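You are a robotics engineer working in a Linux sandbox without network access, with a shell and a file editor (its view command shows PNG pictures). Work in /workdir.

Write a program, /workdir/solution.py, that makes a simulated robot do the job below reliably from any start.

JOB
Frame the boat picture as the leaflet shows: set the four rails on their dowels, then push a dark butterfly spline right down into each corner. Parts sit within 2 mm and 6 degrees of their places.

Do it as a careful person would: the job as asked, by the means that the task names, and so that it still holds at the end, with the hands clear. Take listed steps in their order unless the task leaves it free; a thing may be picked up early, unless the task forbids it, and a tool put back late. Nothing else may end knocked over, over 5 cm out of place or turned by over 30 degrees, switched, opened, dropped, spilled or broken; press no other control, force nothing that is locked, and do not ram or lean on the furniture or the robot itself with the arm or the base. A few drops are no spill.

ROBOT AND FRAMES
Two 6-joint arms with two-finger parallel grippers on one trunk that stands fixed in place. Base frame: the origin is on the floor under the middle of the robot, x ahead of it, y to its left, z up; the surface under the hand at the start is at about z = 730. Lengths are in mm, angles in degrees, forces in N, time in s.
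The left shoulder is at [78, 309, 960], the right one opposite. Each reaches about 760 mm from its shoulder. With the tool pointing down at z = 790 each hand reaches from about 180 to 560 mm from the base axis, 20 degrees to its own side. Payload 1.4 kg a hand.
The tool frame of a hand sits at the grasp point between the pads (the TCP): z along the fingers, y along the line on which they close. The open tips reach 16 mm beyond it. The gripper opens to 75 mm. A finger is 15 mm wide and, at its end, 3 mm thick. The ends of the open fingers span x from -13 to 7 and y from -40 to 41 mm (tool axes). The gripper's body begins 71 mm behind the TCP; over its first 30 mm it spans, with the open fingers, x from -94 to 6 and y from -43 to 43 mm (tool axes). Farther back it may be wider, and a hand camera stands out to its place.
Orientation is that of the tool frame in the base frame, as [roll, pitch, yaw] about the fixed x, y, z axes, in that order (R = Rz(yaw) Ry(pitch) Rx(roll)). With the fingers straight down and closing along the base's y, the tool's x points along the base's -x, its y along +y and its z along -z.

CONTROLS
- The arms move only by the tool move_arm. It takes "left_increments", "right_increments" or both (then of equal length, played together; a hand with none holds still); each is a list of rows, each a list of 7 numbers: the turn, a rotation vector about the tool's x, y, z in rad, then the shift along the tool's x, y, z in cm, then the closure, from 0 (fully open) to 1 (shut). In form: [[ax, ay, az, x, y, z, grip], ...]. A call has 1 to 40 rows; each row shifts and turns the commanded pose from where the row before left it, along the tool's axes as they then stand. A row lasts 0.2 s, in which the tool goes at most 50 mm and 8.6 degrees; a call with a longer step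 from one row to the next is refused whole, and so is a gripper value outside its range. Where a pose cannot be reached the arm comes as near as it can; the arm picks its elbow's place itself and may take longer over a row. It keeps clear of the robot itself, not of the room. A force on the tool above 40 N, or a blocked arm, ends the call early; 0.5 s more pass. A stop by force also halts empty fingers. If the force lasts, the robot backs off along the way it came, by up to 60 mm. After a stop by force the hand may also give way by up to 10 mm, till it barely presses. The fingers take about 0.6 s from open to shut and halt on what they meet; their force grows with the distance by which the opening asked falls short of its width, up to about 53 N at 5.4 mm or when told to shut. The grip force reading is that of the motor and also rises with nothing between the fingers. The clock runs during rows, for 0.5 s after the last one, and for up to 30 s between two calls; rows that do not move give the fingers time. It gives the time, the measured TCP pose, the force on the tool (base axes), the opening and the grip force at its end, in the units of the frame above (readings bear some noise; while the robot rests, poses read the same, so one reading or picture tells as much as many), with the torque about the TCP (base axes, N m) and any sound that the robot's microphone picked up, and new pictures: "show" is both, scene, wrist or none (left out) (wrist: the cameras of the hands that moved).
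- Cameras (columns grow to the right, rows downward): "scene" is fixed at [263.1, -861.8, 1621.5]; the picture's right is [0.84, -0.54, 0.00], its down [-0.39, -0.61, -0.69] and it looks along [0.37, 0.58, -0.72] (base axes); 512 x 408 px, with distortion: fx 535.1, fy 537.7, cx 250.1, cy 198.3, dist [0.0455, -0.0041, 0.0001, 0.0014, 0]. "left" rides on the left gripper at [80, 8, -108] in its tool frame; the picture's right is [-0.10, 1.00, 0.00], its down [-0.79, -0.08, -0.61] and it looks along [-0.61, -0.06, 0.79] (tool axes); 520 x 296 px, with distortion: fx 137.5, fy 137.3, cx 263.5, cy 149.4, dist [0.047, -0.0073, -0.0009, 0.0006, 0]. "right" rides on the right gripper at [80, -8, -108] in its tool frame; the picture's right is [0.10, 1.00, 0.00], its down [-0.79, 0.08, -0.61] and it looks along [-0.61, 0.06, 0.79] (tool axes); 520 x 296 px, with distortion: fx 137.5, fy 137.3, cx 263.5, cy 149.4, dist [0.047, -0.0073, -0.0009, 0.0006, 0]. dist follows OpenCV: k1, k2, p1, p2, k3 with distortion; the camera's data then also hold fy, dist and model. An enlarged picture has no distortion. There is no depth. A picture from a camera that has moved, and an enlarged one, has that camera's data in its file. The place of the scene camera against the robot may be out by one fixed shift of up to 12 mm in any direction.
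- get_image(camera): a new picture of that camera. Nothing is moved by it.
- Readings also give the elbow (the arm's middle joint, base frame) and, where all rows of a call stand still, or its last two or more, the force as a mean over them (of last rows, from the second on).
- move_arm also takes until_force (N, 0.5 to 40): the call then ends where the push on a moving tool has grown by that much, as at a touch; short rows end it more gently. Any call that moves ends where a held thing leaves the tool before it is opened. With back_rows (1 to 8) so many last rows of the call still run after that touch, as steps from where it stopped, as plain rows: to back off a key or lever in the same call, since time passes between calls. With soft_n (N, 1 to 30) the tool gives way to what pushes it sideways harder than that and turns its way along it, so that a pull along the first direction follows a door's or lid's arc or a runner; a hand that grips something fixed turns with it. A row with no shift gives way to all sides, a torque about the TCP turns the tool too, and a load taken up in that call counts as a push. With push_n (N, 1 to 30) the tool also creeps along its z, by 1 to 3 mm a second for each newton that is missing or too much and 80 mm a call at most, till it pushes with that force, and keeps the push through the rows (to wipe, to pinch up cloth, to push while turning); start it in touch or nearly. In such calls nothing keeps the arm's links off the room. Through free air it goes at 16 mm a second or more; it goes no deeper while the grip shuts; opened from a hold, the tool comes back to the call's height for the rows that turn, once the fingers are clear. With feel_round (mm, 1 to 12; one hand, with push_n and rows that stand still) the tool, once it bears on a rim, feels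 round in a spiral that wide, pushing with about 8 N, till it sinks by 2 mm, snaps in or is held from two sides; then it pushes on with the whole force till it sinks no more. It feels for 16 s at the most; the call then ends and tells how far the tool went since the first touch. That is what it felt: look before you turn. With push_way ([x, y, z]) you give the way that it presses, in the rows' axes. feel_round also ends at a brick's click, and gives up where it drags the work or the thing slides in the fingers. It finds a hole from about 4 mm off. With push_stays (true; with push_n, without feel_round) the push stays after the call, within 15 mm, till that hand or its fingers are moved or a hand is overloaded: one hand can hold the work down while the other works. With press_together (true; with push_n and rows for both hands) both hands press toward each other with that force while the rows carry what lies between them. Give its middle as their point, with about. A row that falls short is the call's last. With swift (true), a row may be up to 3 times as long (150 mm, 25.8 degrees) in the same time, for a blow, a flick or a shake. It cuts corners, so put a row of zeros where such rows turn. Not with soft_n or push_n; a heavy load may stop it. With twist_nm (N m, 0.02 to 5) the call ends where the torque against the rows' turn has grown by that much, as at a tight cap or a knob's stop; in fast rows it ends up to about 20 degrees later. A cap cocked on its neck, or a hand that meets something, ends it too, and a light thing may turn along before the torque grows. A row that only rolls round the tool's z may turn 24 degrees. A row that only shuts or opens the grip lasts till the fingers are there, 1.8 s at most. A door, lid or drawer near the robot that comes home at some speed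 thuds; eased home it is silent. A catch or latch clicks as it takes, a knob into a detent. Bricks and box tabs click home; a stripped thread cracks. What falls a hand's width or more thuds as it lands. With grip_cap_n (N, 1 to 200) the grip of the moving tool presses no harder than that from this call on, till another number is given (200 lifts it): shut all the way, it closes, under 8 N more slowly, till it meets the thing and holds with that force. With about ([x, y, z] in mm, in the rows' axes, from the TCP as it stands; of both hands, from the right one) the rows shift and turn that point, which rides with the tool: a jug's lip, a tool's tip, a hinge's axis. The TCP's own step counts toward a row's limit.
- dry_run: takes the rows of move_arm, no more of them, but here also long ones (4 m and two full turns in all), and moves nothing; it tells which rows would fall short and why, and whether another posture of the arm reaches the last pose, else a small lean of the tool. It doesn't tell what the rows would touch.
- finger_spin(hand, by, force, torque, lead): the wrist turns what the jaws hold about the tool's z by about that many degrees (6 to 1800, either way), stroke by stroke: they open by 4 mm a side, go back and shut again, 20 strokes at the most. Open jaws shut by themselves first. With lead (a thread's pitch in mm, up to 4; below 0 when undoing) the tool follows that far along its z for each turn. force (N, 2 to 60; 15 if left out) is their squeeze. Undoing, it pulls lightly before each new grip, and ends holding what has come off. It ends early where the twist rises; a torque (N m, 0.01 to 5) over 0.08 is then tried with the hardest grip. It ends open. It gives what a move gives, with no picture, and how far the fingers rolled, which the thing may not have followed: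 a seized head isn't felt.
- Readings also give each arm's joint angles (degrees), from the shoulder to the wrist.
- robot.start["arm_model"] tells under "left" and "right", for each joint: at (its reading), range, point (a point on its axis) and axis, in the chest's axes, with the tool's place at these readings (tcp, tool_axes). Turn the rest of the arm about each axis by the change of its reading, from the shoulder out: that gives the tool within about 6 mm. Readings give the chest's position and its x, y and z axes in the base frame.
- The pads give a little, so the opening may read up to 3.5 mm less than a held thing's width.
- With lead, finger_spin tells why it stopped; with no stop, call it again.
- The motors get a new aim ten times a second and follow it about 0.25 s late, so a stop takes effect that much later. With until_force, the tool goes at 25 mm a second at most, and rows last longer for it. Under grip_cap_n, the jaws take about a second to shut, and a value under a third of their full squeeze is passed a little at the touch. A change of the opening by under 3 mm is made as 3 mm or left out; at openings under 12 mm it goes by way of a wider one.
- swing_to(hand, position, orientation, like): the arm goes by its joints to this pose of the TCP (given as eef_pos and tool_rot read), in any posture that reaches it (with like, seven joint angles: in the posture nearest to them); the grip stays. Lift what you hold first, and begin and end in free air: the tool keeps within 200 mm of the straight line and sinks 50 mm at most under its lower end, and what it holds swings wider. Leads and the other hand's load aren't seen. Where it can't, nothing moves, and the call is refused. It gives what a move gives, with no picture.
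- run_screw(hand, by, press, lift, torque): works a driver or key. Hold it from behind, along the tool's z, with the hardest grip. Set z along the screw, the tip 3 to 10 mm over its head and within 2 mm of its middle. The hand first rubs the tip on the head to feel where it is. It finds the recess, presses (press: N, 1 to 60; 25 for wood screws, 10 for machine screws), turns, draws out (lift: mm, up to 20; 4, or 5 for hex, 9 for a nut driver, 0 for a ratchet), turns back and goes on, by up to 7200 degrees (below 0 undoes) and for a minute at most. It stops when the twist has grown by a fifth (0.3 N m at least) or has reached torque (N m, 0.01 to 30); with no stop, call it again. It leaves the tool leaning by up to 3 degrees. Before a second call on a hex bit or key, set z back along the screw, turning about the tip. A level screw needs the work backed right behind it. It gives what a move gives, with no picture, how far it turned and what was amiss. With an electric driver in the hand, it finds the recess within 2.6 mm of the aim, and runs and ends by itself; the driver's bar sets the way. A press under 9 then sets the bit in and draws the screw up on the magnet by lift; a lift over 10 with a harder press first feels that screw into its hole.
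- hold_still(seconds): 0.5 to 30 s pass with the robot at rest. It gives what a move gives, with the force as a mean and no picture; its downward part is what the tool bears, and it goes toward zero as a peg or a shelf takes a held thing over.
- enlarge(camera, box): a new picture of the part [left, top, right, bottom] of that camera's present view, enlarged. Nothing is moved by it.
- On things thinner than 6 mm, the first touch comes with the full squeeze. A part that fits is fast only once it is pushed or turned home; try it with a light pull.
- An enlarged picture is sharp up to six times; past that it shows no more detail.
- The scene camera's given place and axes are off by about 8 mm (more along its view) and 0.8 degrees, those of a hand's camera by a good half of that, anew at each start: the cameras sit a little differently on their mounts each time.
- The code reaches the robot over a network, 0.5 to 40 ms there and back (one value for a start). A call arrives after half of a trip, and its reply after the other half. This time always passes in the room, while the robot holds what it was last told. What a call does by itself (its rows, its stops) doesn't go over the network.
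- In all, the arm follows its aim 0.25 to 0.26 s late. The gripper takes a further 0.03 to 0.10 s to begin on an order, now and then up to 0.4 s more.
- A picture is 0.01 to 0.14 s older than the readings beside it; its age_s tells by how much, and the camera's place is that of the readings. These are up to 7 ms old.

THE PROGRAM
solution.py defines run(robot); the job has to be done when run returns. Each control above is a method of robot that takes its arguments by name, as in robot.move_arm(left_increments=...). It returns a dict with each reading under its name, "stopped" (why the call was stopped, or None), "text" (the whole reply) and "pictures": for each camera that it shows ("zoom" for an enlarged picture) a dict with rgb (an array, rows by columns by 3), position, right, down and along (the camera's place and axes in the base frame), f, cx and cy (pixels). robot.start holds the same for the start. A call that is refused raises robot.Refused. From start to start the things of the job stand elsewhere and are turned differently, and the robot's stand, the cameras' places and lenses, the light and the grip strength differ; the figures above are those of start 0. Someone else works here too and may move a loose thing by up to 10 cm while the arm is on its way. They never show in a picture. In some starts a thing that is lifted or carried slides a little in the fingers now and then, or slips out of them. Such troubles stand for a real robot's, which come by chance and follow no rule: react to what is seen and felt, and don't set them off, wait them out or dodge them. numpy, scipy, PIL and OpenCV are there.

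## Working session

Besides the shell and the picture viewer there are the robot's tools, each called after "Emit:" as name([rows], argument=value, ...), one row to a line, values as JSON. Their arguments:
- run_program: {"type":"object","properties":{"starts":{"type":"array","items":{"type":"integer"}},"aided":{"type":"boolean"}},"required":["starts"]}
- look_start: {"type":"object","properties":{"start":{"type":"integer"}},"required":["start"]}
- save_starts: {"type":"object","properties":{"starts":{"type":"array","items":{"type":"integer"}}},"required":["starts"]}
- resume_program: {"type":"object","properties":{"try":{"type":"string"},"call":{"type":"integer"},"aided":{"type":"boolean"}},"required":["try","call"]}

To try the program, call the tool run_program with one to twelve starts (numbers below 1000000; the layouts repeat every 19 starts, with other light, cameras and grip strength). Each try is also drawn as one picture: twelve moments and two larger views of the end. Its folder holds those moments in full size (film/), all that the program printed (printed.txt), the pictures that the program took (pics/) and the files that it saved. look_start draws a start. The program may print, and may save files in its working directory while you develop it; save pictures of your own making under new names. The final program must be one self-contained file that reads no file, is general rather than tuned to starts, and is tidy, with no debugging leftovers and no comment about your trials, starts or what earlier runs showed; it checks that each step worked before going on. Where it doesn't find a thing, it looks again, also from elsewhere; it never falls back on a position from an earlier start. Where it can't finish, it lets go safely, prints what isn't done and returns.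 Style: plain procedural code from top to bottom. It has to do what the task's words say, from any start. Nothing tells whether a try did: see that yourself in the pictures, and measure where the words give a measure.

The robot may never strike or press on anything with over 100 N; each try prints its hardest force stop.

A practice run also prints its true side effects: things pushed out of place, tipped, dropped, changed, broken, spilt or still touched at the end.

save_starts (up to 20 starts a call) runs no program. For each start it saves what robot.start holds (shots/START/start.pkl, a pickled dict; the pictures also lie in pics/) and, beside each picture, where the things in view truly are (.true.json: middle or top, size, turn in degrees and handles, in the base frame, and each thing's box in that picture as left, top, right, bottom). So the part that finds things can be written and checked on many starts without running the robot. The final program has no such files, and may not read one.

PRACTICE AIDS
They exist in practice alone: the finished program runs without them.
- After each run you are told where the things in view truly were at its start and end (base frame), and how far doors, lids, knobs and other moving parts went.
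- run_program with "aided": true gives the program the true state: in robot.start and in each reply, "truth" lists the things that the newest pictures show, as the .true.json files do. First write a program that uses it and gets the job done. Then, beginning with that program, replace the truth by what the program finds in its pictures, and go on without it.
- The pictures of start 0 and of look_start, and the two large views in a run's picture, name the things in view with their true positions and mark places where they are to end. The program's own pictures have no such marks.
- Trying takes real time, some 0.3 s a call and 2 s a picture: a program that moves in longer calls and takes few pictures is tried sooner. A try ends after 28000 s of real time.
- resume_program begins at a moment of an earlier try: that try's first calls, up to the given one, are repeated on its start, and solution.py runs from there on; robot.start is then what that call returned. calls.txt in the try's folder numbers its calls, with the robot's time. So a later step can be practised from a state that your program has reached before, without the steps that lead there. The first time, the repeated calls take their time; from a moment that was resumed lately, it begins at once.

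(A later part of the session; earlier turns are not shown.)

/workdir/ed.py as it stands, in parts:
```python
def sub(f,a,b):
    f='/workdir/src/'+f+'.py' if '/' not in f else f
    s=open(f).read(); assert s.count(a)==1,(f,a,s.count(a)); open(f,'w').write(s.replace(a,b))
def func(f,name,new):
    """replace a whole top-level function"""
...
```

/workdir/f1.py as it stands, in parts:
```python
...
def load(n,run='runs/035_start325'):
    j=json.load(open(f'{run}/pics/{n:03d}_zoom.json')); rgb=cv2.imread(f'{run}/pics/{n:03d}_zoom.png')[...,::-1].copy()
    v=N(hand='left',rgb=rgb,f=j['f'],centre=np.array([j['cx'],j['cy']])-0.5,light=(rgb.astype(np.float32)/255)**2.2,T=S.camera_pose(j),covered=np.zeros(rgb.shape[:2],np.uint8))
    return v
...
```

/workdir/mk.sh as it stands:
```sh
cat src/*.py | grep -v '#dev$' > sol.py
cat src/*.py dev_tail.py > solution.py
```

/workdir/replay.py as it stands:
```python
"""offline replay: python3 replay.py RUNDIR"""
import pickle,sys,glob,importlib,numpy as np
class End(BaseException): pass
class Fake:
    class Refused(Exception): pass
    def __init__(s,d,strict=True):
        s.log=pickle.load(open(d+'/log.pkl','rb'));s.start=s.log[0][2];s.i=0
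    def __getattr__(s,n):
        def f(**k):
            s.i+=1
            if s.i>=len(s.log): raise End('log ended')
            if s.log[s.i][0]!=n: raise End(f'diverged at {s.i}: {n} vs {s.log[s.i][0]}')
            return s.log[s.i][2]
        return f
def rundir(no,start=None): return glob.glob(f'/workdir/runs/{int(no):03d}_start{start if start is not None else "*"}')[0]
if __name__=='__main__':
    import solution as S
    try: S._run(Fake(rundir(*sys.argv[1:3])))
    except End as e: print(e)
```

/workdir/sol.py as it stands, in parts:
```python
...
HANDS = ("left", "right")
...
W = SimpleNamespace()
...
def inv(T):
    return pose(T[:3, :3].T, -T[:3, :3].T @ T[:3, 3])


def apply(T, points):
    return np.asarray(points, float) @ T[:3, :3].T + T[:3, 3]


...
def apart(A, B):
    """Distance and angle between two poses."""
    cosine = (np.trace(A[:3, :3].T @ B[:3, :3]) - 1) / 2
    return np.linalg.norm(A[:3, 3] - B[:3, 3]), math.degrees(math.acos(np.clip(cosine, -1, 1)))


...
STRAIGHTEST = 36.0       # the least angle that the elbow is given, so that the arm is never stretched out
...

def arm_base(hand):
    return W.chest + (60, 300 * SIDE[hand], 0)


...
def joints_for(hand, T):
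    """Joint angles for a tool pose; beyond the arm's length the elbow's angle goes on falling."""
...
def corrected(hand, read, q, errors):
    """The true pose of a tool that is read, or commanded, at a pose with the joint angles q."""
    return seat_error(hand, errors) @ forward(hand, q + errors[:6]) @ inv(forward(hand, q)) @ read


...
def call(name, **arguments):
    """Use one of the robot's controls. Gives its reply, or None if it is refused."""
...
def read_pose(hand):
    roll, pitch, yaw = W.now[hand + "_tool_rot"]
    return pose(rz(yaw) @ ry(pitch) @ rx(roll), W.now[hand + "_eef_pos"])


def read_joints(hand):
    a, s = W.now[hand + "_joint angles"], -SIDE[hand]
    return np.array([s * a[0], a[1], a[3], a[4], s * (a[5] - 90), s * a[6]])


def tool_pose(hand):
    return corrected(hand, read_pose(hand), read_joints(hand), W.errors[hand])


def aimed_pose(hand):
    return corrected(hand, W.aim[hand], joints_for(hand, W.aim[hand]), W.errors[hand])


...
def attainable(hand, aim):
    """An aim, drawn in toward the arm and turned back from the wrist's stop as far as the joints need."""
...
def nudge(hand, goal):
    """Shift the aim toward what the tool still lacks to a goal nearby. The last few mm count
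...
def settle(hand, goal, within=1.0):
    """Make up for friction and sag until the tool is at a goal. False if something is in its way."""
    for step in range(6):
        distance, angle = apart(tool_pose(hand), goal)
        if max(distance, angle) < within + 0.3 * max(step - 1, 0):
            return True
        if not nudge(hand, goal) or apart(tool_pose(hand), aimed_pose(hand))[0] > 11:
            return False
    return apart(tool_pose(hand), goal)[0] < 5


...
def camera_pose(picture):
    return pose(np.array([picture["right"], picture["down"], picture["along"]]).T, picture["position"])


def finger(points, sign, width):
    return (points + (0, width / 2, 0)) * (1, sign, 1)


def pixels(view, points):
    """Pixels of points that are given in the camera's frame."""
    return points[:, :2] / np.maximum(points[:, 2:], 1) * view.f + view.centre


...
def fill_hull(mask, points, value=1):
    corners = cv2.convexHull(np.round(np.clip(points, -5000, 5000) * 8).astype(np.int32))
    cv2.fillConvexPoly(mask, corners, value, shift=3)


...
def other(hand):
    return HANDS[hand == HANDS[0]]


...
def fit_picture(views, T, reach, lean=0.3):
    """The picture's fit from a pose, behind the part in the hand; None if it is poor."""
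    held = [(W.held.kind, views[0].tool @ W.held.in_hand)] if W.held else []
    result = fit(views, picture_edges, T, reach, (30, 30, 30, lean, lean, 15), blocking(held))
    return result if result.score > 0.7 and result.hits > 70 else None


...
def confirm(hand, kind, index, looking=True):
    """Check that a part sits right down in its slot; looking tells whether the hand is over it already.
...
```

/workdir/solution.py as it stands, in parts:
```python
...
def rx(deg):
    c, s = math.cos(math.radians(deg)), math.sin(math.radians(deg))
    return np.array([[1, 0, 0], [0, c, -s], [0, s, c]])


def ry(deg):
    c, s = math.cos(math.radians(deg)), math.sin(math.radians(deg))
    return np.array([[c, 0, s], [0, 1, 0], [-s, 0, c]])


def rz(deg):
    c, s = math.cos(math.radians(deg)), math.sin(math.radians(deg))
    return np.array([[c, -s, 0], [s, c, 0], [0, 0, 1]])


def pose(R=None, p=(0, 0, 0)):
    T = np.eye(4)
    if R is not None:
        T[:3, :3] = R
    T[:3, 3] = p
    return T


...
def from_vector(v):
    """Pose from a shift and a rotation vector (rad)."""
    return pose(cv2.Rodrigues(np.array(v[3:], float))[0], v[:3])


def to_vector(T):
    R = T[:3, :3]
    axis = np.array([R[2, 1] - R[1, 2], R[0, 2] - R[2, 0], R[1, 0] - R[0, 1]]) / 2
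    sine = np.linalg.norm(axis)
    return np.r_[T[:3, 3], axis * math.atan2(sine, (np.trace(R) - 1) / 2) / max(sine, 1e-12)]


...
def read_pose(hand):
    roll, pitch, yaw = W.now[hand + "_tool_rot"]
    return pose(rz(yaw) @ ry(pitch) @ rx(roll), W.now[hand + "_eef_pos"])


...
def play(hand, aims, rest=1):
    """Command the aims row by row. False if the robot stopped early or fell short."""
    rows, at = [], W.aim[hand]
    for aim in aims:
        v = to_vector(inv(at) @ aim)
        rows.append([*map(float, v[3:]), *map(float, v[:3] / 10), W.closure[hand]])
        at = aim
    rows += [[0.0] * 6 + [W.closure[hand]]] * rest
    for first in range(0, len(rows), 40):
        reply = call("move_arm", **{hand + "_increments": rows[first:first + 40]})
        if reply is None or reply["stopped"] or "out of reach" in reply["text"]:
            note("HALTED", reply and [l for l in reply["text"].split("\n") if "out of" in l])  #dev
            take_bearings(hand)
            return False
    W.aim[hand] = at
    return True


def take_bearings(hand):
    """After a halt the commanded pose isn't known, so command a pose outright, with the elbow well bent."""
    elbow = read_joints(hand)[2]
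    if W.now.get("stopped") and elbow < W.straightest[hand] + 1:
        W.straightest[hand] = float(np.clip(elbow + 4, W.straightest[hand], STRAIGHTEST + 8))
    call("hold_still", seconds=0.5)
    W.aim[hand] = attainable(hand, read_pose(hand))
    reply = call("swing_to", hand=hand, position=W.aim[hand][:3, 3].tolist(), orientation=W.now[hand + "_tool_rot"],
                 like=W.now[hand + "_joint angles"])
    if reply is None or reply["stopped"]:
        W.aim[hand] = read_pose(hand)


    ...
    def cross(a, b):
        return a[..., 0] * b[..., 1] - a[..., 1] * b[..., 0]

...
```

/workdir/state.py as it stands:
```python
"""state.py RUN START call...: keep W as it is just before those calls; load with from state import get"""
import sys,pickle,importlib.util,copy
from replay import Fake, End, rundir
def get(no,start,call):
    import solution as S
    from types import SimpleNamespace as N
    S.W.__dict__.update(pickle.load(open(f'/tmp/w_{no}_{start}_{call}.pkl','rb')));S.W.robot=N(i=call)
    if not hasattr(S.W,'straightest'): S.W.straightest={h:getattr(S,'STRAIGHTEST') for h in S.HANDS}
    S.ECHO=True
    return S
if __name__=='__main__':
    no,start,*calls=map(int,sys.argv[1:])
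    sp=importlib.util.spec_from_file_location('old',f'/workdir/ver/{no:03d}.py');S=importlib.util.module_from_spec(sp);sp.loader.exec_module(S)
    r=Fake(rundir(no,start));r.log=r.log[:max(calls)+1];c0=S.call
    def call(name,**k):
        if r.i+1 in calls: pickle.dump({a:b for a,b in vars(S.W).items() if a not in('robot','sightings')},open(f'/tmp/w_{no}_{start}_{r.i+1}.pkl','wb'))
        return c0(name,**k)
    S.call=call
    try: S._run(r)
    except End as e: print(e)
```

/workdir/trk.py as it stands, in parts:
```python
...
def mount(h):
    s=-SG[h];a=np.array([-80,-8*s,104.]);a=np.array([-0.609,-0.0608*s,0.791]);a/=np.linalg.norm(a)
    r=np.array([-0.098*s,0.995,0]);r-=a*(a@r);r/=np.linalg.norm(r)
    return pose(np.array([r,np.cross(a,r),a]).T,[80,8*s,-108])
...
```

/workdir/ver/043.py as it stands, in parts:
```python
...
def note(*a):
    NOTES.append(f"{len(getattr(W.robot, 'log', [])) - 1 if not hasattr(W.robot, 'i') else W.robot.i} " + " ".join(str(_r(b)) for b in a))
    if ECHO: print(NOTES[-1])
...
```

```bash
cd /workdir && ls ver | tail -12; cat > aa2.py <<'E'
import sys,importlib.util,numpy as np
from replay import Fake,End,rundir
no,start=map(int,sys.argv[1:3])
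sp=importlib.util.spec_from_file_location('old',rundir(no,start)+'/solution.py');S=importlib.util.module_from_spec(sp);sp.loader.exec_module(S)
np.set_printoptions(precision=2,suppress=True,linewidth=200)
import pickle
log=pickle.load(open(rundir(no,start)+'/log.pkl','rb'))
def rp(a,h):
    r,p,y=a[h+'_tool_rot'];return S.pose(S.rz(y)@S.ry(p)@S.rx(r),a[h+'_eef_pos'])
D=np.array([1,1,1,57.3,57.3,57.3])
aim={h:rp(log[0][2],h) for h in S.HANDS};seg={h:[[]] for h in S.HANDS};info={h:[None] for h in S.HANDS}
for i,(n,k,a) in enumerate(log[1:],1):
    if n=='move_arm':
        for h in S.HANDS:
            if h+'_increments' in k:
                for r in k[h+'_increments']:
                    aim[h]=aim[h]@S.from_vector(np.r_[np.array(r[3:6])*10,r[:3]])
                if a['stopped']: print(i,'stopped',a['stopped'])
                elif rp(a,h)[2,3]>775: seg[h][-1].append((aim[h],rp(a,h)))
    if n=='swing_to':
        h=k['hand'];r,p,y=k['orientation'];aim[h]=S.pose(S.rz(y)@S.ry(p)@S.rx(r),k['position'])
        seg[h].append([]);info[h].append((i,aim[h],rp(a,h)))
        print(i,'swing',h,k['position'],k['orientation'],'->',a[h+'_eef_pos'],a[h+'_tool_rot'],a['text'][:100].replace('\n',' '))
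for h in S.HANDS:
    for s,inf in zip(seg[h],info[h]):
        if len(s)<8: continue
        A=np.array([x[0][:3,3] for x in s]);B=np.array([x[1][:3,3] for x in s])
        w=np.mean([S.to_vector(S.pose(x[1][:3,:3]@x[0][:3,:3].T))[3:] for x in s],0)
        c=A.mean(0) if inf is None else inf[1][:3,3]
        t=(B-A-np.cross(w,A-c)).mean(0)
        print(h,len(s),'rot',w*57.3,'shift at sync',t,'rms before',np.sqrt(((B-A)**2).sum(1).mean()).round(2),'after',np.sqrt(((B-A-np.cross(w,A-c)-t)**2).sum(1).mean()).round(2),
          '' if inf is None else ('swing miss',(S.to_vector(S.pose(inf[2][:3,:3]@inf[1][:3,:3].T))[3:]*57.3),inf[2][:3,3]-inf[1][:3,3]))
E
for a in "38 345" "36 325" "40 476" "40 362" "34 300" "40 400" "43 377"; do echo == $a; python aa2.py $a; done
```

```text
036.py
037.py
038.py
039.py
040.py
043.py
src024
src026
src031
src034
src035
src040
== 38 345
546 stopped stopped in row 7 (right hand): the held thing left the tool; the commanded pose is now the measured one
548 swing right [544.6000000000003, -169.19999999999996, 801.5] [179.6, 1.2, 81.6] -> [544.9, -169.1, 801.6] [179.6, 1.2, 81.6] t: 656.4 left_eef_pos: [298.0, 469.5, 928.9] left_tool_rot: [178.5, -1.8, -157.2] left_contact_force
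left 214 rot [ 0.11  0.35 -0.22] shift at sync [-2.1   0.8  -1.99] rms before 5.73 after 4.75 
right 70 rot [-0.07  0.01  0.08] shift at sync [-0.18  0.27  0.12] rms before 3.02 after 3.07 
right 85 rot [-0.09  0.17  0.02] shift at sync [0.35 0.15 1.13] rms before 4.08 after 3.79 ('swing miss', array([0., 0., 0.]), array([0.3, 0.1, 0.1]))
== 36 325
492 stopped stopped in row 1 (left hand): the force on the tool passed its limit at 40 N (the readings are from after the stop); the commanded pose is now the measured one
494 swing left [351.3000000000001, 153.49999999999997, 760.9000000000001] [-179.7, 12.3, -172.0] -> [351.6, 153.2, 761.3] [-179.7, 12.3, -172.1] t: 651.0 left_eef_pos: [351.6, 153.2, 761.3] left_tool_rot: [-179.7, 12.3, -172.1] left_contact_forc
516 stopped stopped in row 10 (right hand): the held thing left the tool; the commanded pose is now the measured one
518 swing right [467.3000000000002, -114.0, 811.9000000000001] [178.3, -1.2, 136.4] -> [467.4, -114.1, 811.8] [178.3, -1.2, 136.3] t: 683.4 left_eef_pos: [299.6, 468.9, 930.1] left_tool_rot: [-178.8, -2.2, -153.0] left_contact_forc
left 104 rot [ 0.12  0.05 -0.1 ] shift at sync [-1.03 -0.61  0.16] rms before 3.41 after 3.22 
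left 75 rot [0.41 0.14 0.11] shift at sync [ 1.94  6.52 -2.89] rms before 7.86 after 3.4 ('swing miss', array([ 0. , -0. , -0.1]), array([ 0.3, -0.3,  0.4]))
right 86 rot [-0.01  0.07  0.18] shift at sync [-0.25  0.29  0.01] rms before 3.53 after 3.44 
right 90 rot [-0.01 -0.01  0.03] shift at sync [-1.56 -0.39  1.36] rms before 4.62 after 4.1 ('swing miss', array([ 0. ,  0. , -0.1]), array([ 0.1, -0.1, -0.1]))
== 40 476
230 stopped stopped in row 6 (left hand): the held thing left the tool; the commanded pose is now the measured one
232 swing left [660.7000000000002, 462.1, 809.8000000000001] [177.6, 37.5, 166.1] -> [660.5, 462.0, 808.5] [177.8, 37.4, 166.2] t: 374.2 left_eef_pos: [660.5, 462.0, 808.5] left_tool_rot: [177.8, 37.4, 166.2] left_contact_force:
left 71 rot [0.01 0.18 0.06] shift at sync [-1.43  0.33 -0.61] rms before 3.46 after 3.0 
left 130 rot [-0.03  0.2   0.12] shift at sync [-1.22 -1.36 -1.17] rms before 3.98 after 3.45 ('swing miss', array([-0.13,  0.14, -0.02]), array([-0.2, -0.1, -1.3]))
right 182 rot [ 0.06  0.09 -0.35] shift at sync [3.63 0.19 2.23] rms before 6.19 after 4.27 
== 40 362
408 stopped stopped in row 7 (left hand): the held thing left the tool; the commanded pose is now the measured one
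410 swing left [540.2999999999998, 373.9, 804.7] [-175.2, 0.1, -84.7] -> [539.6, 373.8, 804.0] [-175.3, 0.1, -84.7] t: 559.2 left_eef_pos: [539.6, 373.8, 804.0] left_tool_rot: [-175.3, 0.1, -84.7] left_contact_force:
left 96 rot [ 0.09  0.1  -0.15] shift at sync [-0.88 -0.38 -0.28] rms before 3.52 after 3.37 
left 100 rot [-0.08  0.14  0.01] shift at sync [-0.23 -0.8  -0.18] rms before 4.07 after 3.9 ('swing miss', array([-0.01,  0.1 ,  0.  ]), array([-0.7, -0.1, -0.7]))
right 167 rot [-0.28  0.23  0.36] shift at sync [-0.32 -1.79 -0.79] rms before 4.26 after 3.7 
== 34 300
371 stopped stopped in row 8 (right hand): the held thing left the tool; the commanded pose is now the measured one
373 swing right [619.5165022811129, -328.4605244596325, 808.5999999999999] [-169.2, 23.5, -93.2] -> [615.3, -328.1, 804.3] [-170.4, 23.6, -93.7] t: 468.2 left_eef_pos: [301.1, 470.1, 929.3] left_tool_rot: [178.7, 1.2, -154.2] left_contact_force:
left 223 rot [ 0.16 -0.04 -0.18] shift at sync [-2.36 -1.16 -0.58] rms before 4.64 after 3.83 
right 40 rot [-0.1  0.1 -0.1] shift at sync [-0.55 -0.79 -1.15] rms before 3.43 after 3.09 
right 151 rot [0.02 0.21 0.08] shift at sync [-1.46 -1.49 -0.36] rms before 4.2 after 3.34 ('swing miss', array([ 0.17,  1.09, -0.02]), array([-4.22,  0.36, -4.3 ]))
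== 40 400
533 stopped stopped in row 2 (left hand): the force on the tool passed its limit at 40 N (the readings are from after the stop); the commanded pose is now the measured one
535 swing left [376.3, 99.50000000000004, 765.0000000000002] [-176.8, 2.8, -177.6] -> [376.4, 99.5, 765.2] [-176.7, 2.8, -177.6] t: 661.7 left_eef_pos: [376.4, 99.5, 765.2] left_tool_rot: [-176.7, 2.8, -177.6] left_contact_force:
left 109 rot [-0.1   0.14 -0.02] shift at sync [-1.61 -0.46 -0.04] rms before 3.81 after 3.41 
left 70 rot [ 0.01  0.06 -0.21] shift at sync [-1.1   0.09  1.37] rms before 4.2 after 3.85 ('swing miss', array([-0.1, -0. , -0. ]), array([ 0.1, -0. ,  0.2]))
right 198 rot [0.1  0.03 0.29] shift at sync [-1.5   1.15  0.36] rms before 4.74 after 4.31 
== 43 377
182 stopped stopped in row 8 (left hand): the held thing left the tool; the commanded pose is now the measured one
184 swing left [582.9, 305.5, 804.5999999999999] [179.0, -1.1, 87.5] -> [581.7, 305.7, 803.5] [179.2, -1.1, 87.4] t: 304.4 left_eef_pos: [581.7, 305.7, 803.5] left_tool_rot: [179.2, -1.1, 87.4] left_contact_force: 
left 52 rot [0.09 0.11 0.02] shift at sync [-0.83  0.95  0.  ] rms before 3.27 after 3.07 
left 32 rot [ 0.05 -0.01 -0.02] shift at sync [-0.55  0.23  0.21] rms before 3.39 after 3.31 ('swing miss', array([ 0.01,  0.2 , -0.1 ]), array([-1.2,  0.2, -1.1]))
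right 460 rot [-0.14 -0.9  -0.67] shift at sync [11.51 -9.66  2.04] rms before 15.89 after 4.44 
```

```bash
cd /workdir && cp ver/043.py ver/044.py && python state.py 44 377 800 2>&1 | tail -2; ls runs/042_start377/pics | awk -F_ '$1>=815 && $1<=860' | grep png | tr '\n' ' '; cat runs/042_start377/pics/$(ls runs/042_start377/pics | grep json | awk -F_ '$1>=825 && $1<=860' | head -1)
```

```text
log ended
816_zoom.png 822_zoom.png 823_zoom.png 826_zoom.png 830_zoom.png 831_zoom.png 834_zoom.png 839_zoom.png 840_zoom.png 842_zoom.png 844_zoom.png 845_zoom.png 848_zoom.png 852_zoom.png 853_zoom.png 856_zoom.png 860_zoom.png {"position": [265.9, -111.6, 918.0], "right": [-0.8737, 0.4865, 0.002], "down": [0.4089, 0.7322, 0.5446], "along": [0.2635, 0.4766, -0.8387], "f": 276.0, "cx": 282.4, "cy": 108.4, "age_s": 0.026}
```

```bash
cd /workdir && cat > aa3.py <<'E'
import json,glob,cv2,numpy as np
from types import SimpleNamespace as N
from state import get
S=get(44,377,800);W=S.W;S.ECHO=False
import pickle
from replay import rundir
log=pickle.load(open(rundir(44,377)+'/log.pkl','rb'));st=log[0][2]
r,p,y=st['left_tool_rot'];nom=S.inv(S.pose(S.rz(y)@S.ry(p)@S.rx(r),st['left_eef_pos']))@S.camera_pose(st['pictures']['left'])
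W.seated={('long',0),('long',1),('short',0),('short',1)};W.held=None
for n in range(800,960):
    f=f'runs/042_start377/pics/{n}_zoom'
    try: j=json.load(open(f+'.json'))
    except: continue
    rgb=cv2.imread(f+'.png')[...,::-1].copy()
    read=S.camera_pose(j)@S.inv(nom)
    if read[2,3]>810: continue
    q=S.joints_for('left',read);tool=S.corrected('left',read,q,W.errors['left'])
    v=N(hand='left',rgb=rgb,f=j['f'],width=0,centre=np.array([j['cx'],j['cy']])-.5,light=(rgb.astype(np.float32)/255)**2.2,tool=tool,T=tool@W.mount['left'])
    v.covered=np.zeros(rgb.shape[:2],np.uint8)
    for hull in (S.finger(S.FINGER_HULL,1,0),S.finger(S.FINGER_HULL,-1,0),S.PALM_HULL): S.fill_hull(v.covered,S.pixels(v,S.apply(S.inv(W.mount['left']),hull)))
    res=S.fit_picture([v],S.pose(S.rz(8),(382,25,743)),10)
    if not res: print(n,'no fit');continue
    tip=S.apply(S.inv(res.T)@tool,(-2.5,0,14))
    print(n,round(res.score,2),'tip in picture frame',tip,'q',q,'pic',res.T[:3,3])
E
python aa3.py
```

```text
808 no fit
816 no fit
826 no fit
834 no fit
842 no fit
848 no fit
856 no fit
864 no fit
873 no fit
880 no fit
886 no fit
895 no fit
903 no fit
911 no fit
919 no fit
925 no fit
933 no fit
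941 no fit
949 no fit
956 no fit
```

```bash
cd /workdir && sed -i "s/    res=S.fit_picture.*/    res=max((S.fit([v],S.picture_edges,S.pose(S.rz(8),np.add((382,25,743),o)),10,(30,30,30,2,2,15)) for o in [(0,0,0),(10,0,0),(-10,0,0),(0,10,0),(0,-10,0),(0,0,8),(0,0,-8)]),key=lambda r:r.score)/" aa3.py && python aa3.py
```

```text
808 0.58 tip in picture frame [-97.6 -76.9  40.1] q [ -47.9   37.5   96.4   44.7    3.7 -114.2] pic [384.3  37.4 745.8]
816 0.58 tip in picture frame [-96.7 -72.7  43.2] q [ -48.    36.6   97.7   44.1    3.7 -113.6] pic [382.9  35.8 747.7]
826 0.53 tip in picture frame [-97.4 -78.3  40. ] q [ -48.2   37.4   97.3   43.8    4.5 -114.7] pic [381.6  36.8 749.1]
834 0.54 tip in picture frame [-100.5  -77.4   41.8] q [ -48.2   37.    97.1   44.2    3.9 -114.7] pic [384.7  37.9 746.6]
842 0.31 tip in picture frame [-60.7 -24.4  49.6] q [-36.6  39.5  96.8  45.7  15.8 -95. ] pic [376.3  20.7 742. ]
848 0.56 tip in picture frame [-95.7 -72.8  42.2] q [ -48.    36.9   97.6   44.     3.7 -114. ] pic [382.3  35.9 749.2]
856 0.57 tip in picture frame [-99.2 -78.6  38.1] q [ -48.4   37.7   97.4   43.4    4.7 -115.1] pic [382.5  36.8 750.2]
864 0.58 tip in picture frame [-100.9  -76.6   41.7] q [ -48.1   36.9   97.4   44.1    3.9 -114.8] pic [384.8  38.  746.2]
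873 0.55 tip in picture frame [-98.2 -79.   39.1] q [ -48.2   37.6   97.4   43.4    4.9 -114.7] pic [381.8  37.3 750. ]
880 0.32 tip in picture frame [-57.3 -27.9  51.7] q [-36.7  39.   97.   45.   15.7 -95.3] pic [375.2  22.  742.2]
886 0.55 tip in picture frame [-99.7 -73.8  41.5] q [ -48.    36.7   97.7   43.9    3.7 -113.7] pic [385.1  35.9 746.3]
895 0.62 tip in picture frame [-101.3  -77.2   37.1] q [ -48.1   37.3   98.2   42.7    4.8 -114.6] pic [383.7  38.6 750.7]
903 0.57 tip in picture frame [-96.6 -77.8  39.2] q [ -48.    36.7   97.5   43.4    3.6 -114.5] pic [383.   36.1 744.7]
911 0.54 tip in picture frame [-98.9 -75.4  39.2] q [ -48.    37.5   96.9   44.2    3.5 -114. ] pic [385.5  37.  746.1]
919 0.33 tip in picture frame [-59.1 -27.   45.7] q [-36.5  39.5  96.   46.7  15.7 -95.5] pic [376.4  22.7 748.3]
925 0.48 tip in picture frame [-99.3 -76.   50.4] q [ -47.8   37.1   96.9   44.6    3.8 -113.5] pic [388.7  36.8 739.3]
933 0.56 tip in picture frame [-93.3 -77.7  42. ] q [ -48.1   37.6   97.1   43.9    4.8 -114.4] pic [379.3  36.3 750.3]
941 0.53 tip in picture frame [-96.7 -76.   38.2] q [ -47.7   38.    96.2   44.6    3.7 -113.2] pic [384.8  37.1 745.7]
949 0.54 tip in picture frame [-96.7 -74.3  38.2] q [ -47.6   37.5   96.7   44.4    3.6 -113.5] pic [385.4  35.7 745.5]
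956 0.35 tip in picture frame [-56.5 -26.2  51.3] q [-36.5  39.2  96.8  45.2  15.6 -94.9] pic [375.5  21.7 742. ]
```

```bash
cd /workdir && cat > solution.py <<'E'
def run(robot):
    print({k: v for k, v in robot.start.items() if k.startswith("left") or k in ("t", "stopped")})
    print(robot.start.get("text", "")[:600])
E
sed -n '205,213p;230,238p;438,447p' runs/042_start377/calls.txt | tr '\n' ';'
```

```text
205 331.3 s move_arm;206 332.3 s move_arm;207 333.2 s move_arm;208 334.5 s move_arm;209 336.5 s move_arm;210 337.5 s hold_still;211 338.3 s swing_to;212 340.6 s move_arm;213 340.6 s enlarge;230 362.7 s move_arm;231 364.8 s move_arm;232 364.8 s enlarge;233 364.9 s enlarge;234 372.1 s move_arm;235 373.1 s hold_still;236 373.9 s swing_to;237 376.3 s move_arm;238 376.3 s enlarge;438 592.1 s move_arm;439 593.4 s move_arm;440 594.4 s move_arm;441 595.7 s move_arm;442 597.5 s move_arm;443 598.5 s hold_still;444 599.2 s swing_to;445 601.5 s move_arm;446 601.6 s enlarge;447 608.0 s move_arm;
```

Emit:
resume_program(try="042_start377", call=443)

```text
start 377: the program ran to its end; ended at 598 s after 0 calls; force stops 0; side effects: none; picture: runs/045_start377/film.png
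truly, at the start (base frame, mm): boat picture middle [625.0, 35.0, 744.0], turned -16.0 degrees; long rail middle [648.0, 341.0, 746.0], turned 76.0 degrees; short rail middle [587.0, 305.0, 746.0], turned -96.0 degrees; butterfly spline middle [451.0, 399.0, 741.0], turned -88.0 degrees; butterfly spline middle [483.0, 241.0, 751.0], turned 77.0 degrees; long rail middle [678.0, -290.0, 746.0], turned 90.0 degrees; short rail middle [554.0, -227.0, 746.0], turned -19.0 degrees; butterfly spline middle [372.0, -156.0, 742.0], turned 86.0 degrees; butterfly spline middle [528.0, -310.0, 751.0], turned -5.0 degrees; left rail board middle [583.0, 315.0, 734.0], turned -99.0 degrees; right rail board middle [598.0, -290.0, 734.0], turned -90.0 degrees
truly, at the end (base frame, mm): boat picture middle [382.0, 25.0, 744.0], turned 8.0 degrees; long rail middle [372.0, 102.0, 751.0], turned -172.0 degrees; short rail middle [364.0, 400.0, 737.0], turned 114.0 degrees; butterfly spline middle [432.0, 484.0, 741.0], turned 90.0 degrees; butterfly spline middle [483.0, 241.0, 751.0], turned 77.0 degrees; long rail middle [393.0, -51.0, 751.0], turned 8.0 degrees; short rail middle [387.0, -371.0, 737.0], turned -103.0 degrees; butterfly spline middle [372.0, -156.0, 742.0], turned 86.0 degrees; butterfly spline middle [528.0, -310.0, 751.0], turned -5.0 degrees; left rail board middle [583.0, 315.0, 734.0], turned -99.0 degrees; right rail board middle [598.0, -290.0, 734.0], turned -90.0 degrees
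{'stopped': None, 't': 598.5, 'left_eef_pos': [357.7, 401.7, 788.7], 'left_tool_rot': [-177.7, 6.1, 115.6], 'left_contact_force': [0.3, 0.2, 0.4], 'left_mean force': [-0.07, 0.1, -0.97], 'left_wrist_torque': [-0.04, -0.01, 0.0], 'left_gripper_width': 0.0, 'left_finger_force': 39.7, 'left_joint angles': [-14.4, 25.9, 0.0, 118.6, 36.5, 83.6, -79.0], 'left_elbow': [191.0, 333.9, 1197.0]}
t: 598.5
left_eef_pos: [357.7, 401.7, 788.7]
left_tool_rot: [-177.7, 6.1, 115.6]
left_contact_force: [0.3, 0.2, 0.4]
left_mean force: [-0.07, 0.1, -0.97]
left_wrist_torque: [-0.04, -0.01, 0.0]
left_gripper_width: 0.0
left_finger_force: 39.7
left_joint angles: [-14.4, 25.9, 0.0, 118.6, 36.5, 83.6, -79.0]
left_elbow: [191.0, 333.9, 1197.0]
right_eef_pos: [305.8, -476.0, 923.4]
right_tool_rot: [-178.8, 3.5, 157.8]
right_contact_force: [0.3, 0.1, 0.1]
right_mean force: [-0.17, 0.29, -0.53]
right_wrist_torque: [-0.06, 0.02, -0.01]
right_gripper_width: 35.0
right_finger_force: 0.0
right_joint angles
```

Emit:
resume_program(try="042_start377", call=444)

```text
start 377: the program ran to its end; ended at 599 s after 0 calls; force stops 0; side effects: none; picture: runs/046_start377/film.png
truly, at the start (base frame, mm): boat picture middle [625.0, 35.0, 744.0], turned -16.0 degrees; long rail middle [648.0, 341.0, 746.0], turned 76.0 degrees; short rail middle [587.0, 305.0, 746.0], turned -96.0 degrees; butterfly spline middle [451.0, 399.0, 741.0], turned -88.0 degrees; butterfly spline middle [483.0, 241.0, 751.0], turned 77.0 degrees; long rail middle [678.0, -290.0, 746.0], turned 90.0 degrees; short rail middle [554.0, -227.0, 746.0], turned -19.0 degrees; butterfly spline middle [372.0, -156.0, 742.0], turned 86.0 degrees; butterfly spline middle [528.0, -310.0, 751.0], turned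 -5.0 degrees; left rail board middle [583.0, 315.0, 734.0], turned -99.0 degrees; right rail board middle [598.0, -290.0, 734.0], turned -90.0 degrees
truly, at the end (base frame, mm): boat picture middle [382.0, 25.0, 744.0], turned 8.0 degrees; long rail middle [372.0, 102.0, 751.0], turned -172.0 degrees; short rail middle [364.0, 400.0, 737.0], turned 114.0 degrees; butterfly spline middle [432.0, 484.0, 741.0], turned 90.0 degrees; butterfly spline middle [483.0, 241.0, 751.0], turned 77.0 degrees; long rail middle [393.0, -51.0, 751.0], turned 8.0 degrees; short rail middle [387.0, -371.0, 737.0], turned -103.0 degrees; butterfly spline middle [372.0, -156.0, 742.0], turned 86.0 degrees; butterfly spline middle [528.0, -310.0, 751.0], turned -5.0 degrees; left rail board middle [583.0, 315.0, 734.0], turned -99.0 degrees; right rail board middle [598.0, -290.0, 734.0], turned -90.0 degrees
{'stopped': None, 't': 599.2, 'left_eef_pos': [357.6, 402.0, 788.7], 'left_tool_rot': [-177.7, 6.1, 115.6], 'left_contact_force': [1.7, 0.5, 0.6], 'left_wrist_torque': [-0.02, 0.0, 0.03], 'left_gripper_width': 0.0, 'left_finger_force': 39.2, 'left_joint angles': [-14.5, 25.9, 0.0, 118.6, 36.5, 83.6, -79.0], 'left_elbow': [190.9, 334.0, 1196.9]}
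t: 599.2
left_eef_pos: [357.6, 402.0, 788.7]
left_tool_rot: [-177.7, 6.1, 115.6]
left_contact_force: [1.7, 0.5, 0.6]
left_wrist_torque: [-0.02, 0.0, 0.03]
left_gripper_width: 0.0
left_finger_force: 39.2
left_joint angles: [-14.5, 25.9, 0.0, 118.6, 36.5, 83.6, -79.0]
left_elbow: [190.9, 334.0, 1196.9]
right_eef_pos: [305.9, -476.3, 923.3]
right_tool_rot: [-178.8, 3.6, 157.8]
right_contact_force: [-0.2, -0.4, 0.2]
right_wrist_torque: [0.01, -0.01, 0.02]
right_gripper_width: 35.0
right_finger_force: 0.1
right_joint angles: [-33.7, 13.7, 0.0, 101.6, 61.0, 90.4, -11.5]
right_elbow: [129.2, -346.1,
```

Emit:
resume_program(try="042_start377", call=839)

```text
start 377: the program ran to its end; ended at 991 s after 0 calls; force stops 0; side effects: none; picture: runs/047_start377/film.png
truly, at the start (base frame, mm): boat picture middle [625.0, 35.0, 744.0], turned -16.0 degrees; long rail middle [648.0, 341.0, 746.0], turned 76.0 degrees; short rail middle [587.0, 305.0, 746.0], turned -96.0 degrees; butterfly spline middle [451.0, 399.0, 741.0], turned -88.0 degrees; butterfly spline middle [483.0, 241.0, 751.0], turned 77.0 degrees; long rail middle [678.0, -290.0, 746.0], turned 90.0 degrees; short rail middle [554.0, -227.0, 746.0], turned -19.0 degrees; butterfly spline middle [372.0, -156.0, 742.0], turned 86.0 degrees; butterfly spline middle [528.0, -310.0, 751.0], turned -5.0 degrees; left rail board middle [583.0, 315.0, 734.0], turned -99.0 degrees; right rail board middle [598.0, -290.0, 734.0], turned -90.0 degrees
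truly, at the end (base frame, mm): boat picture middle [382.0, 25.0, 744.0], turned 8.0 degrees; long rail middle [372.0, 102.0, 751.0], turned -172.0 degrees; short rail middle [477.0, 38.0, 751.0], turned 98.0 degrees; butterfly spline middle [280.0, 87.0, 756.0], turned -127.0 degrees; butterfly spline middle [465.0, 111.0, 756.0], turned 143.0 degrees; long rail middle [393.0, -51.0, 751.0], turned 8.0 degrees; short rail middle [287.0, 13.0, 751.0], turned -82.0 degrees; butterfly spline middle [301.0, -60.0, 756.0], turned 143.0 degrees; butterfly spline middle [528.0, -310.0, 751.0], turned -5.0 degrees; left rail board middle [583.0, 315.0, 734.0], turned -99.0 degrees; right rail board middle [598.0, -290.0, 734.0], turned -90.0 degrees
{'stopped': None, 't': 991.4, 'left_eef_pos': [301.5, 465.4, 928.7], 'left_tool_rot': [178.4, -2.3, -151.1], 'left_contact_force': [0.3, 0.0, 0.7], 'left_mean force': [-0.1, -0.14, 0.1], 'left_wrist_torque': [-0.03, -0.02, 0.02], 'left_gripper_width': 0.0, 'left_finger_force': 42.8, 'left_joint angles': [-32.8, 17.0, 0.0, 97.1, 68.0, 91.8, -3.9], 'left_elbow': [142.0, 352.9, 1212.0]}
t: 991.4
left_eef_pos: [301.5, 465.4, 928.7]
left_tool_rot: [178.4, -2.3, -151.1]
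left_contact_force: [0.3, 0.0, 0.7]
left_mean force: [-0.1, -0.14, 0.1]
left_wrist_torque: [-0.03, -0.02, 0.02]
left_gripper_width: 0.0
left_finger_force: 42.8
left_joint angles: [-32.8, 17.0, 0.0, 97.1, 68.0, 91.8, -3.9]
left_elbow: [142.0, 352.9, 1212.0]
right_eef_pos: [299.4, -48.4, 802.8]
right_tool_rot: [-179.7, -4.8, -124.8]
right_contact_force: [4.3, 4.2, -1.2]
right_mean force: [3.01, 3.95, -1.74]
right_wrist_torque: [-0.05, 0.09, 0.02]
right_gripper_width: 0.0
right_finger_force: 43.1
right_joint angles:
```

```bash
cd /workdir && cat > aa4.py <<'E'
import sys,importlib.util,numpy as np,pickle
from replay import rundir
sp=importlib.util.spec_from_file_location('old','sol.py');S=importlib.util.module_from_spec(sp);sp.loader.exec_module(S)
np.set_printoptions(precision=2,suppress=True,linewidth=200)
def rp(a,h):
    r,p,y=a[h+'_tool_rot'];return S.pose(S.rz(y)@S.ry(p)@S.rx(r),a[h+'_eef_pos'])
for no,start in [(38,345),(36,325),(40,476),(40,362),(34,300),(34,318),(40,400),(40,495),(43,377)]:
  log=pickle.load(open(rundir(no,start)+'/log.pkl','rb'))
  out=[]
  for mode in ('none','stop','swing','both'):
    aim={h:rp(log[0][2],h) for h in S.HANDS};E=[];on=set()
    for i,(n,k,a) in enumerate(log[1:],1):
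        if n=='move_arm':
            for h in S.HANDS:
                if h+'_increments' in k:
                    for r in k[h+'_increments']: aim[h]=aim[h]@S.from_vector(np.r_[np.array(r[3:6])*10,r[:3]])
                    if a['stopped']:
                        o=S.other(h);on.add(o)
                        if mode in('stop','both'): aim[o]=rp(a,o)
                    elif rp(a,h)[2,3]>775 and h in on: E.append(rp(a,h)[:3,3]-aim[h][:3,3])
        if n=='swing_to':
            h=k['hand'];r,p,y=k['orientation'];aim[h]=S.pose(S.rz(y)@S.ry(p)@S.rx(r),k['position']);on.discard(h)
            if mode in('swing','both'): aim[S.other(h)]=rp(a,S.other(h))
    if E: E=np.array(E);out.append(f"{mode} n{len(E)} rms {np.sqrt((E**2).sum(1).mean()):.1f}")
  print(no,start,out)
E
python aa4.py
```

```text
38 345 ['none n83 rms 8.3', 'stop n83 rms 4.1', 'swing n83 rms 4.1', 'both n83 rms 4.1']
36 325 ['none n79 rms 7.8', 'stop n79 rms 4.0', 'swing n79 rms 4.0', 'both n79 rms 4.0']
40 476 ['none n146 rms 6.7', 'stop n146 rms 4.2', 'swing n146 rms 4.2', 'both n146 rms 4.2']
40 362 ['none n91 rms 5.1', 'stop n91 rms 4.3', 'swing n91 rms 4.3', 'both n91 rms 4.3']
34 300 ['none n118 rms 5.6', 'stop n118 rms 3.4', 'swing n118 rms 3.4', 'both n118 rms 3.4']
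34 318 ['none n172 rms 4.8', 'stop n172 rms 3.6', 'swing n172 rms 3.6', 'both n172 rms 3.6']
40 400 ['none n95 rms 5.8', 'stop n95 rms 4.0', 'swing n95 rms 4.0', 'both n95 rms 4.0']
40 495 []
43 377 ['none n430 rms 16.3', 'stop n430 rms 4.6', 'swing n430 rms 4.6', 'both n430 rms 4.6']
```

```bash
cd /workdir && cat ed.py | head -30; grep -n "def take_bearings" -A16 src/b_arm.py; grep -n "def confirm" -A32 src/h_do.py; grep -n "def work_on" -A26 src/h_do.py; grep -n "def other" -B2 -A3 src/*.py
```

```text
def sub(f,a,b):
    f='/workdir/src/'+f+'.py' if '/' not in f else f
    s=open(f).read(); assert s.count(a)==1,(f,a,s.count(a)); open(f,'w').write(s.replace(a,b))
def func(f,name,new):
    """replace a whole top-level function"""
    import re
    f='/workdir/src/'+f+'.py'
    s=open(f).read(); m=re.search(r'^def '+name+r'\(.*?(?=^\S|\Z)',s,re.S|re.M); assert m,(f,name)
    m=re.search(r'^def '+name+r'\(.*?\n(?=\n\n\S|\n*\Z)',s,re.S|re.M)
    new=new.strip('\n')
    open(f,'w').write(s[:m.start()]+(new+'\n'+s[m.end():] if new else s[m.end()+2:]))
121:def take_bearings(hand):
122-    """After a halt the commanded pose isn't known, so command a pose outright, with the elbow well bent."""
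123-    elbow = read_joints(hand)[2]
124-    if W.now.get("stopped") and elbow < W.straightest[hand] + 1:
125-        W.straightest[hand] = float(np.clip(elbow + 4, W.straightest[hand], STRAIGHTEST + 8))
126-    call("hold_still", seconds=0.5)
127-    W.aim[hand] = attainable(hand, read_pose(hand))
128-    reply = call("swing_to", hand=hand, position=W.aim[hand][:3, 3].tolist(), orientation=W.now[hand + "_tool_rot"],
129-                 like=W.now[hand + "_joint angles"])
130-    if reply is None or reply["stopped"]:
131-        W.aim[hand] = read_pose(hand)
132-
133-
134-def attainable(hand, aim):
135-    """An aim, drawn in toward the arm and turned back from the wrist's stop as far as the joints need."""
136-    inward = -rz(joints_for(hand, aim)[0])[:, 0]
137-    for shift in np.arange(0, 220, 0.5):
265:def confirm(hand, kind, index, looking=True):
266-    """Check that a part sits right down in its slot; looking tells whether the hand is over it already.
267-    A spline is pushed home first, and so is a rail that stands proud, harder each time.
268-    A part that still doesn't sit is a loose one again."""
269-    last, pushes = None, 0
270-    W.seated.add((kind, index))
271-    for attempt in range(5):
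272-        if attempt or not looking:
273-            look_at(hand, apply(W.picture, SLOTS[kind][index][:3, 3]), 200, attempt - looking, slant=32)
274-        found = inspect(hand, kind, index) if see_picture(hand) or find_picture(hand) else None
275-        if found is None:
276-            continue
277-        last, beside, low, high = found
278-        if beside < 1.8 and high < 1.5 and (kind in RAILS or (kind, index) in W.pushed):
279-            return True
280-        if beside < 2.5 and low < 12.5 and attempt < 4 and press(hand, kind, index, max(low, 0), 16 + 4 * pushes):
281-            W.pushed.add((kind, index))
282-            pushes += 1
283-    W.seated.discard((kind, index))
284-    W.pushed.discard((kind, index))
285-    if last is None:
286-        W.fallen = apply(W.picture, SLOTS[kind][index][:3, 3])
287-    else:
288-        W.parts.append(SimpleNamespace(kind=kind, T=last, score=0.5, attempts=0))
289-    return False
290-
291-
292-def rake(hand, rail):
293-    """Pull a rail that is beyond grasping toward the arm, after clearing its way."""
294-    hook = hooks(hand, rail)
295-    if hook is None:
296-        return False
297-    tool, way = hook
350:def work_on(part, due):
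351-    """Put a loose part in if it is due and can go straight there; else bring it to where it can."""
352-    part.attempts += 1
353-    if not examine(part):
354-        return
355-    hand = hand_for(part)
356-    for index in open_slots(part.kind):
357-        offs = [misplacement(part.kind, T, W.picture @ SLOTS[part.kind][index]) for T in turned_ways(part.kind, part.T)]
358-        if any(beside < 2.5 and high < 4 for beside, _, high in offs):
359-            forget(part)
360-            confirm(hand, part.kind, index, looking=False)
361-            return
362-    grip = grip_for_slot(hand, part) if due else None
363-    if grip is None:
364-        clear_away(part)
365-    elif pick_up(hand, part, grip):
366-        index = put_in(hand)
367-        if index is not None:
368-            confirm(hand, part.kind, index)
369-        elif holding(hand):
370-            set_down(hand)
371-
372-
src/e_look.py-8-
src/e_look.py-9-
src/e_look.py:10:def other(hand):
src/e_look.py-11-    return HANDS[hand == HANDS[0]]
src/e_look.py-12-
src/e_look.py-13-
```

```bash
cd /workdir && cat > aa5.py <<'E'
from ed import *
func('b_arm','take_bearings','''
def take_bearings(hand):
    """After a hand's halt neither hand's commanded pose is known, so command both outright, elbows well bent."""
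    elbow = read_joints(hand)[2]
    if W.now.get("stopped") and elbow < W.straightest[hand] + 1:
        W.straightest[hand] = float(np.clip(elbow + 4, W.straightest[hand], STRAIGHTEST + 8))
    call("hold_still", seconds=0.5)
    for arm in (other(hand), hand):
        W.aim[arm] = attainable(arm, read_pose(arm))
        reply = call("swing_to", hand=arm, position=W.aim[arm][:3, 3].tolist(), orientation=W.now[arm + "_tool_rot"],
                     like=W.now[arm + "_joint angles"])
        if reply is None or reply["stopped"]:
            W.aim[arm] = read_pose(arm)
''')
sub('b_arm','''        if not nudge(hand, goal) or apart(tool_pose(hand), aimed_pose(hand))[0] > 11:
            return False
''','''        if not nudge(hand, goal):
            return False
        if apart(tool_pose(hand), aimed_pose(hand))[0] > 11:
            note("OBSTRUCTED", hand)  #dev
            take_bearings(hand)
            return False
''')
sub('e_look','''def other(hand):
    return HANDS[hand == HANDS[0]]


''','')
sub('b_arm','''def arm_base(hand):''','''def other(hand):
    return HANDS[hand == HANDS[0]]


def arm_base(hand):''')
sub('h_do','def confirm(hand, kind, index, looking=True):','def confirm(hand, kind, index, looking=True, attempts=0):')
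sub('h_do',"A part that still doesn't sit is a loose one again.","A part that still doesn't sit is a loose one again, with so many attempts spent on it.")
sub('h_do','T=last, score=0.5, attempts=0))','T=last, score=0.5, attempts=attempts))')
sub('h_do','confirm(hand, part.kind, index, looking=False)\n','confirm(hand, part.kind, index, looking=False, attempts=part.attempts)\n')
E
python aa5.py && sh mk.sh && python lint.py | tail -3 && cp solution.py ver/048.py
```

```text
attrs never read {None}
lines 2015 longest 120 over 120: 0
[]
```

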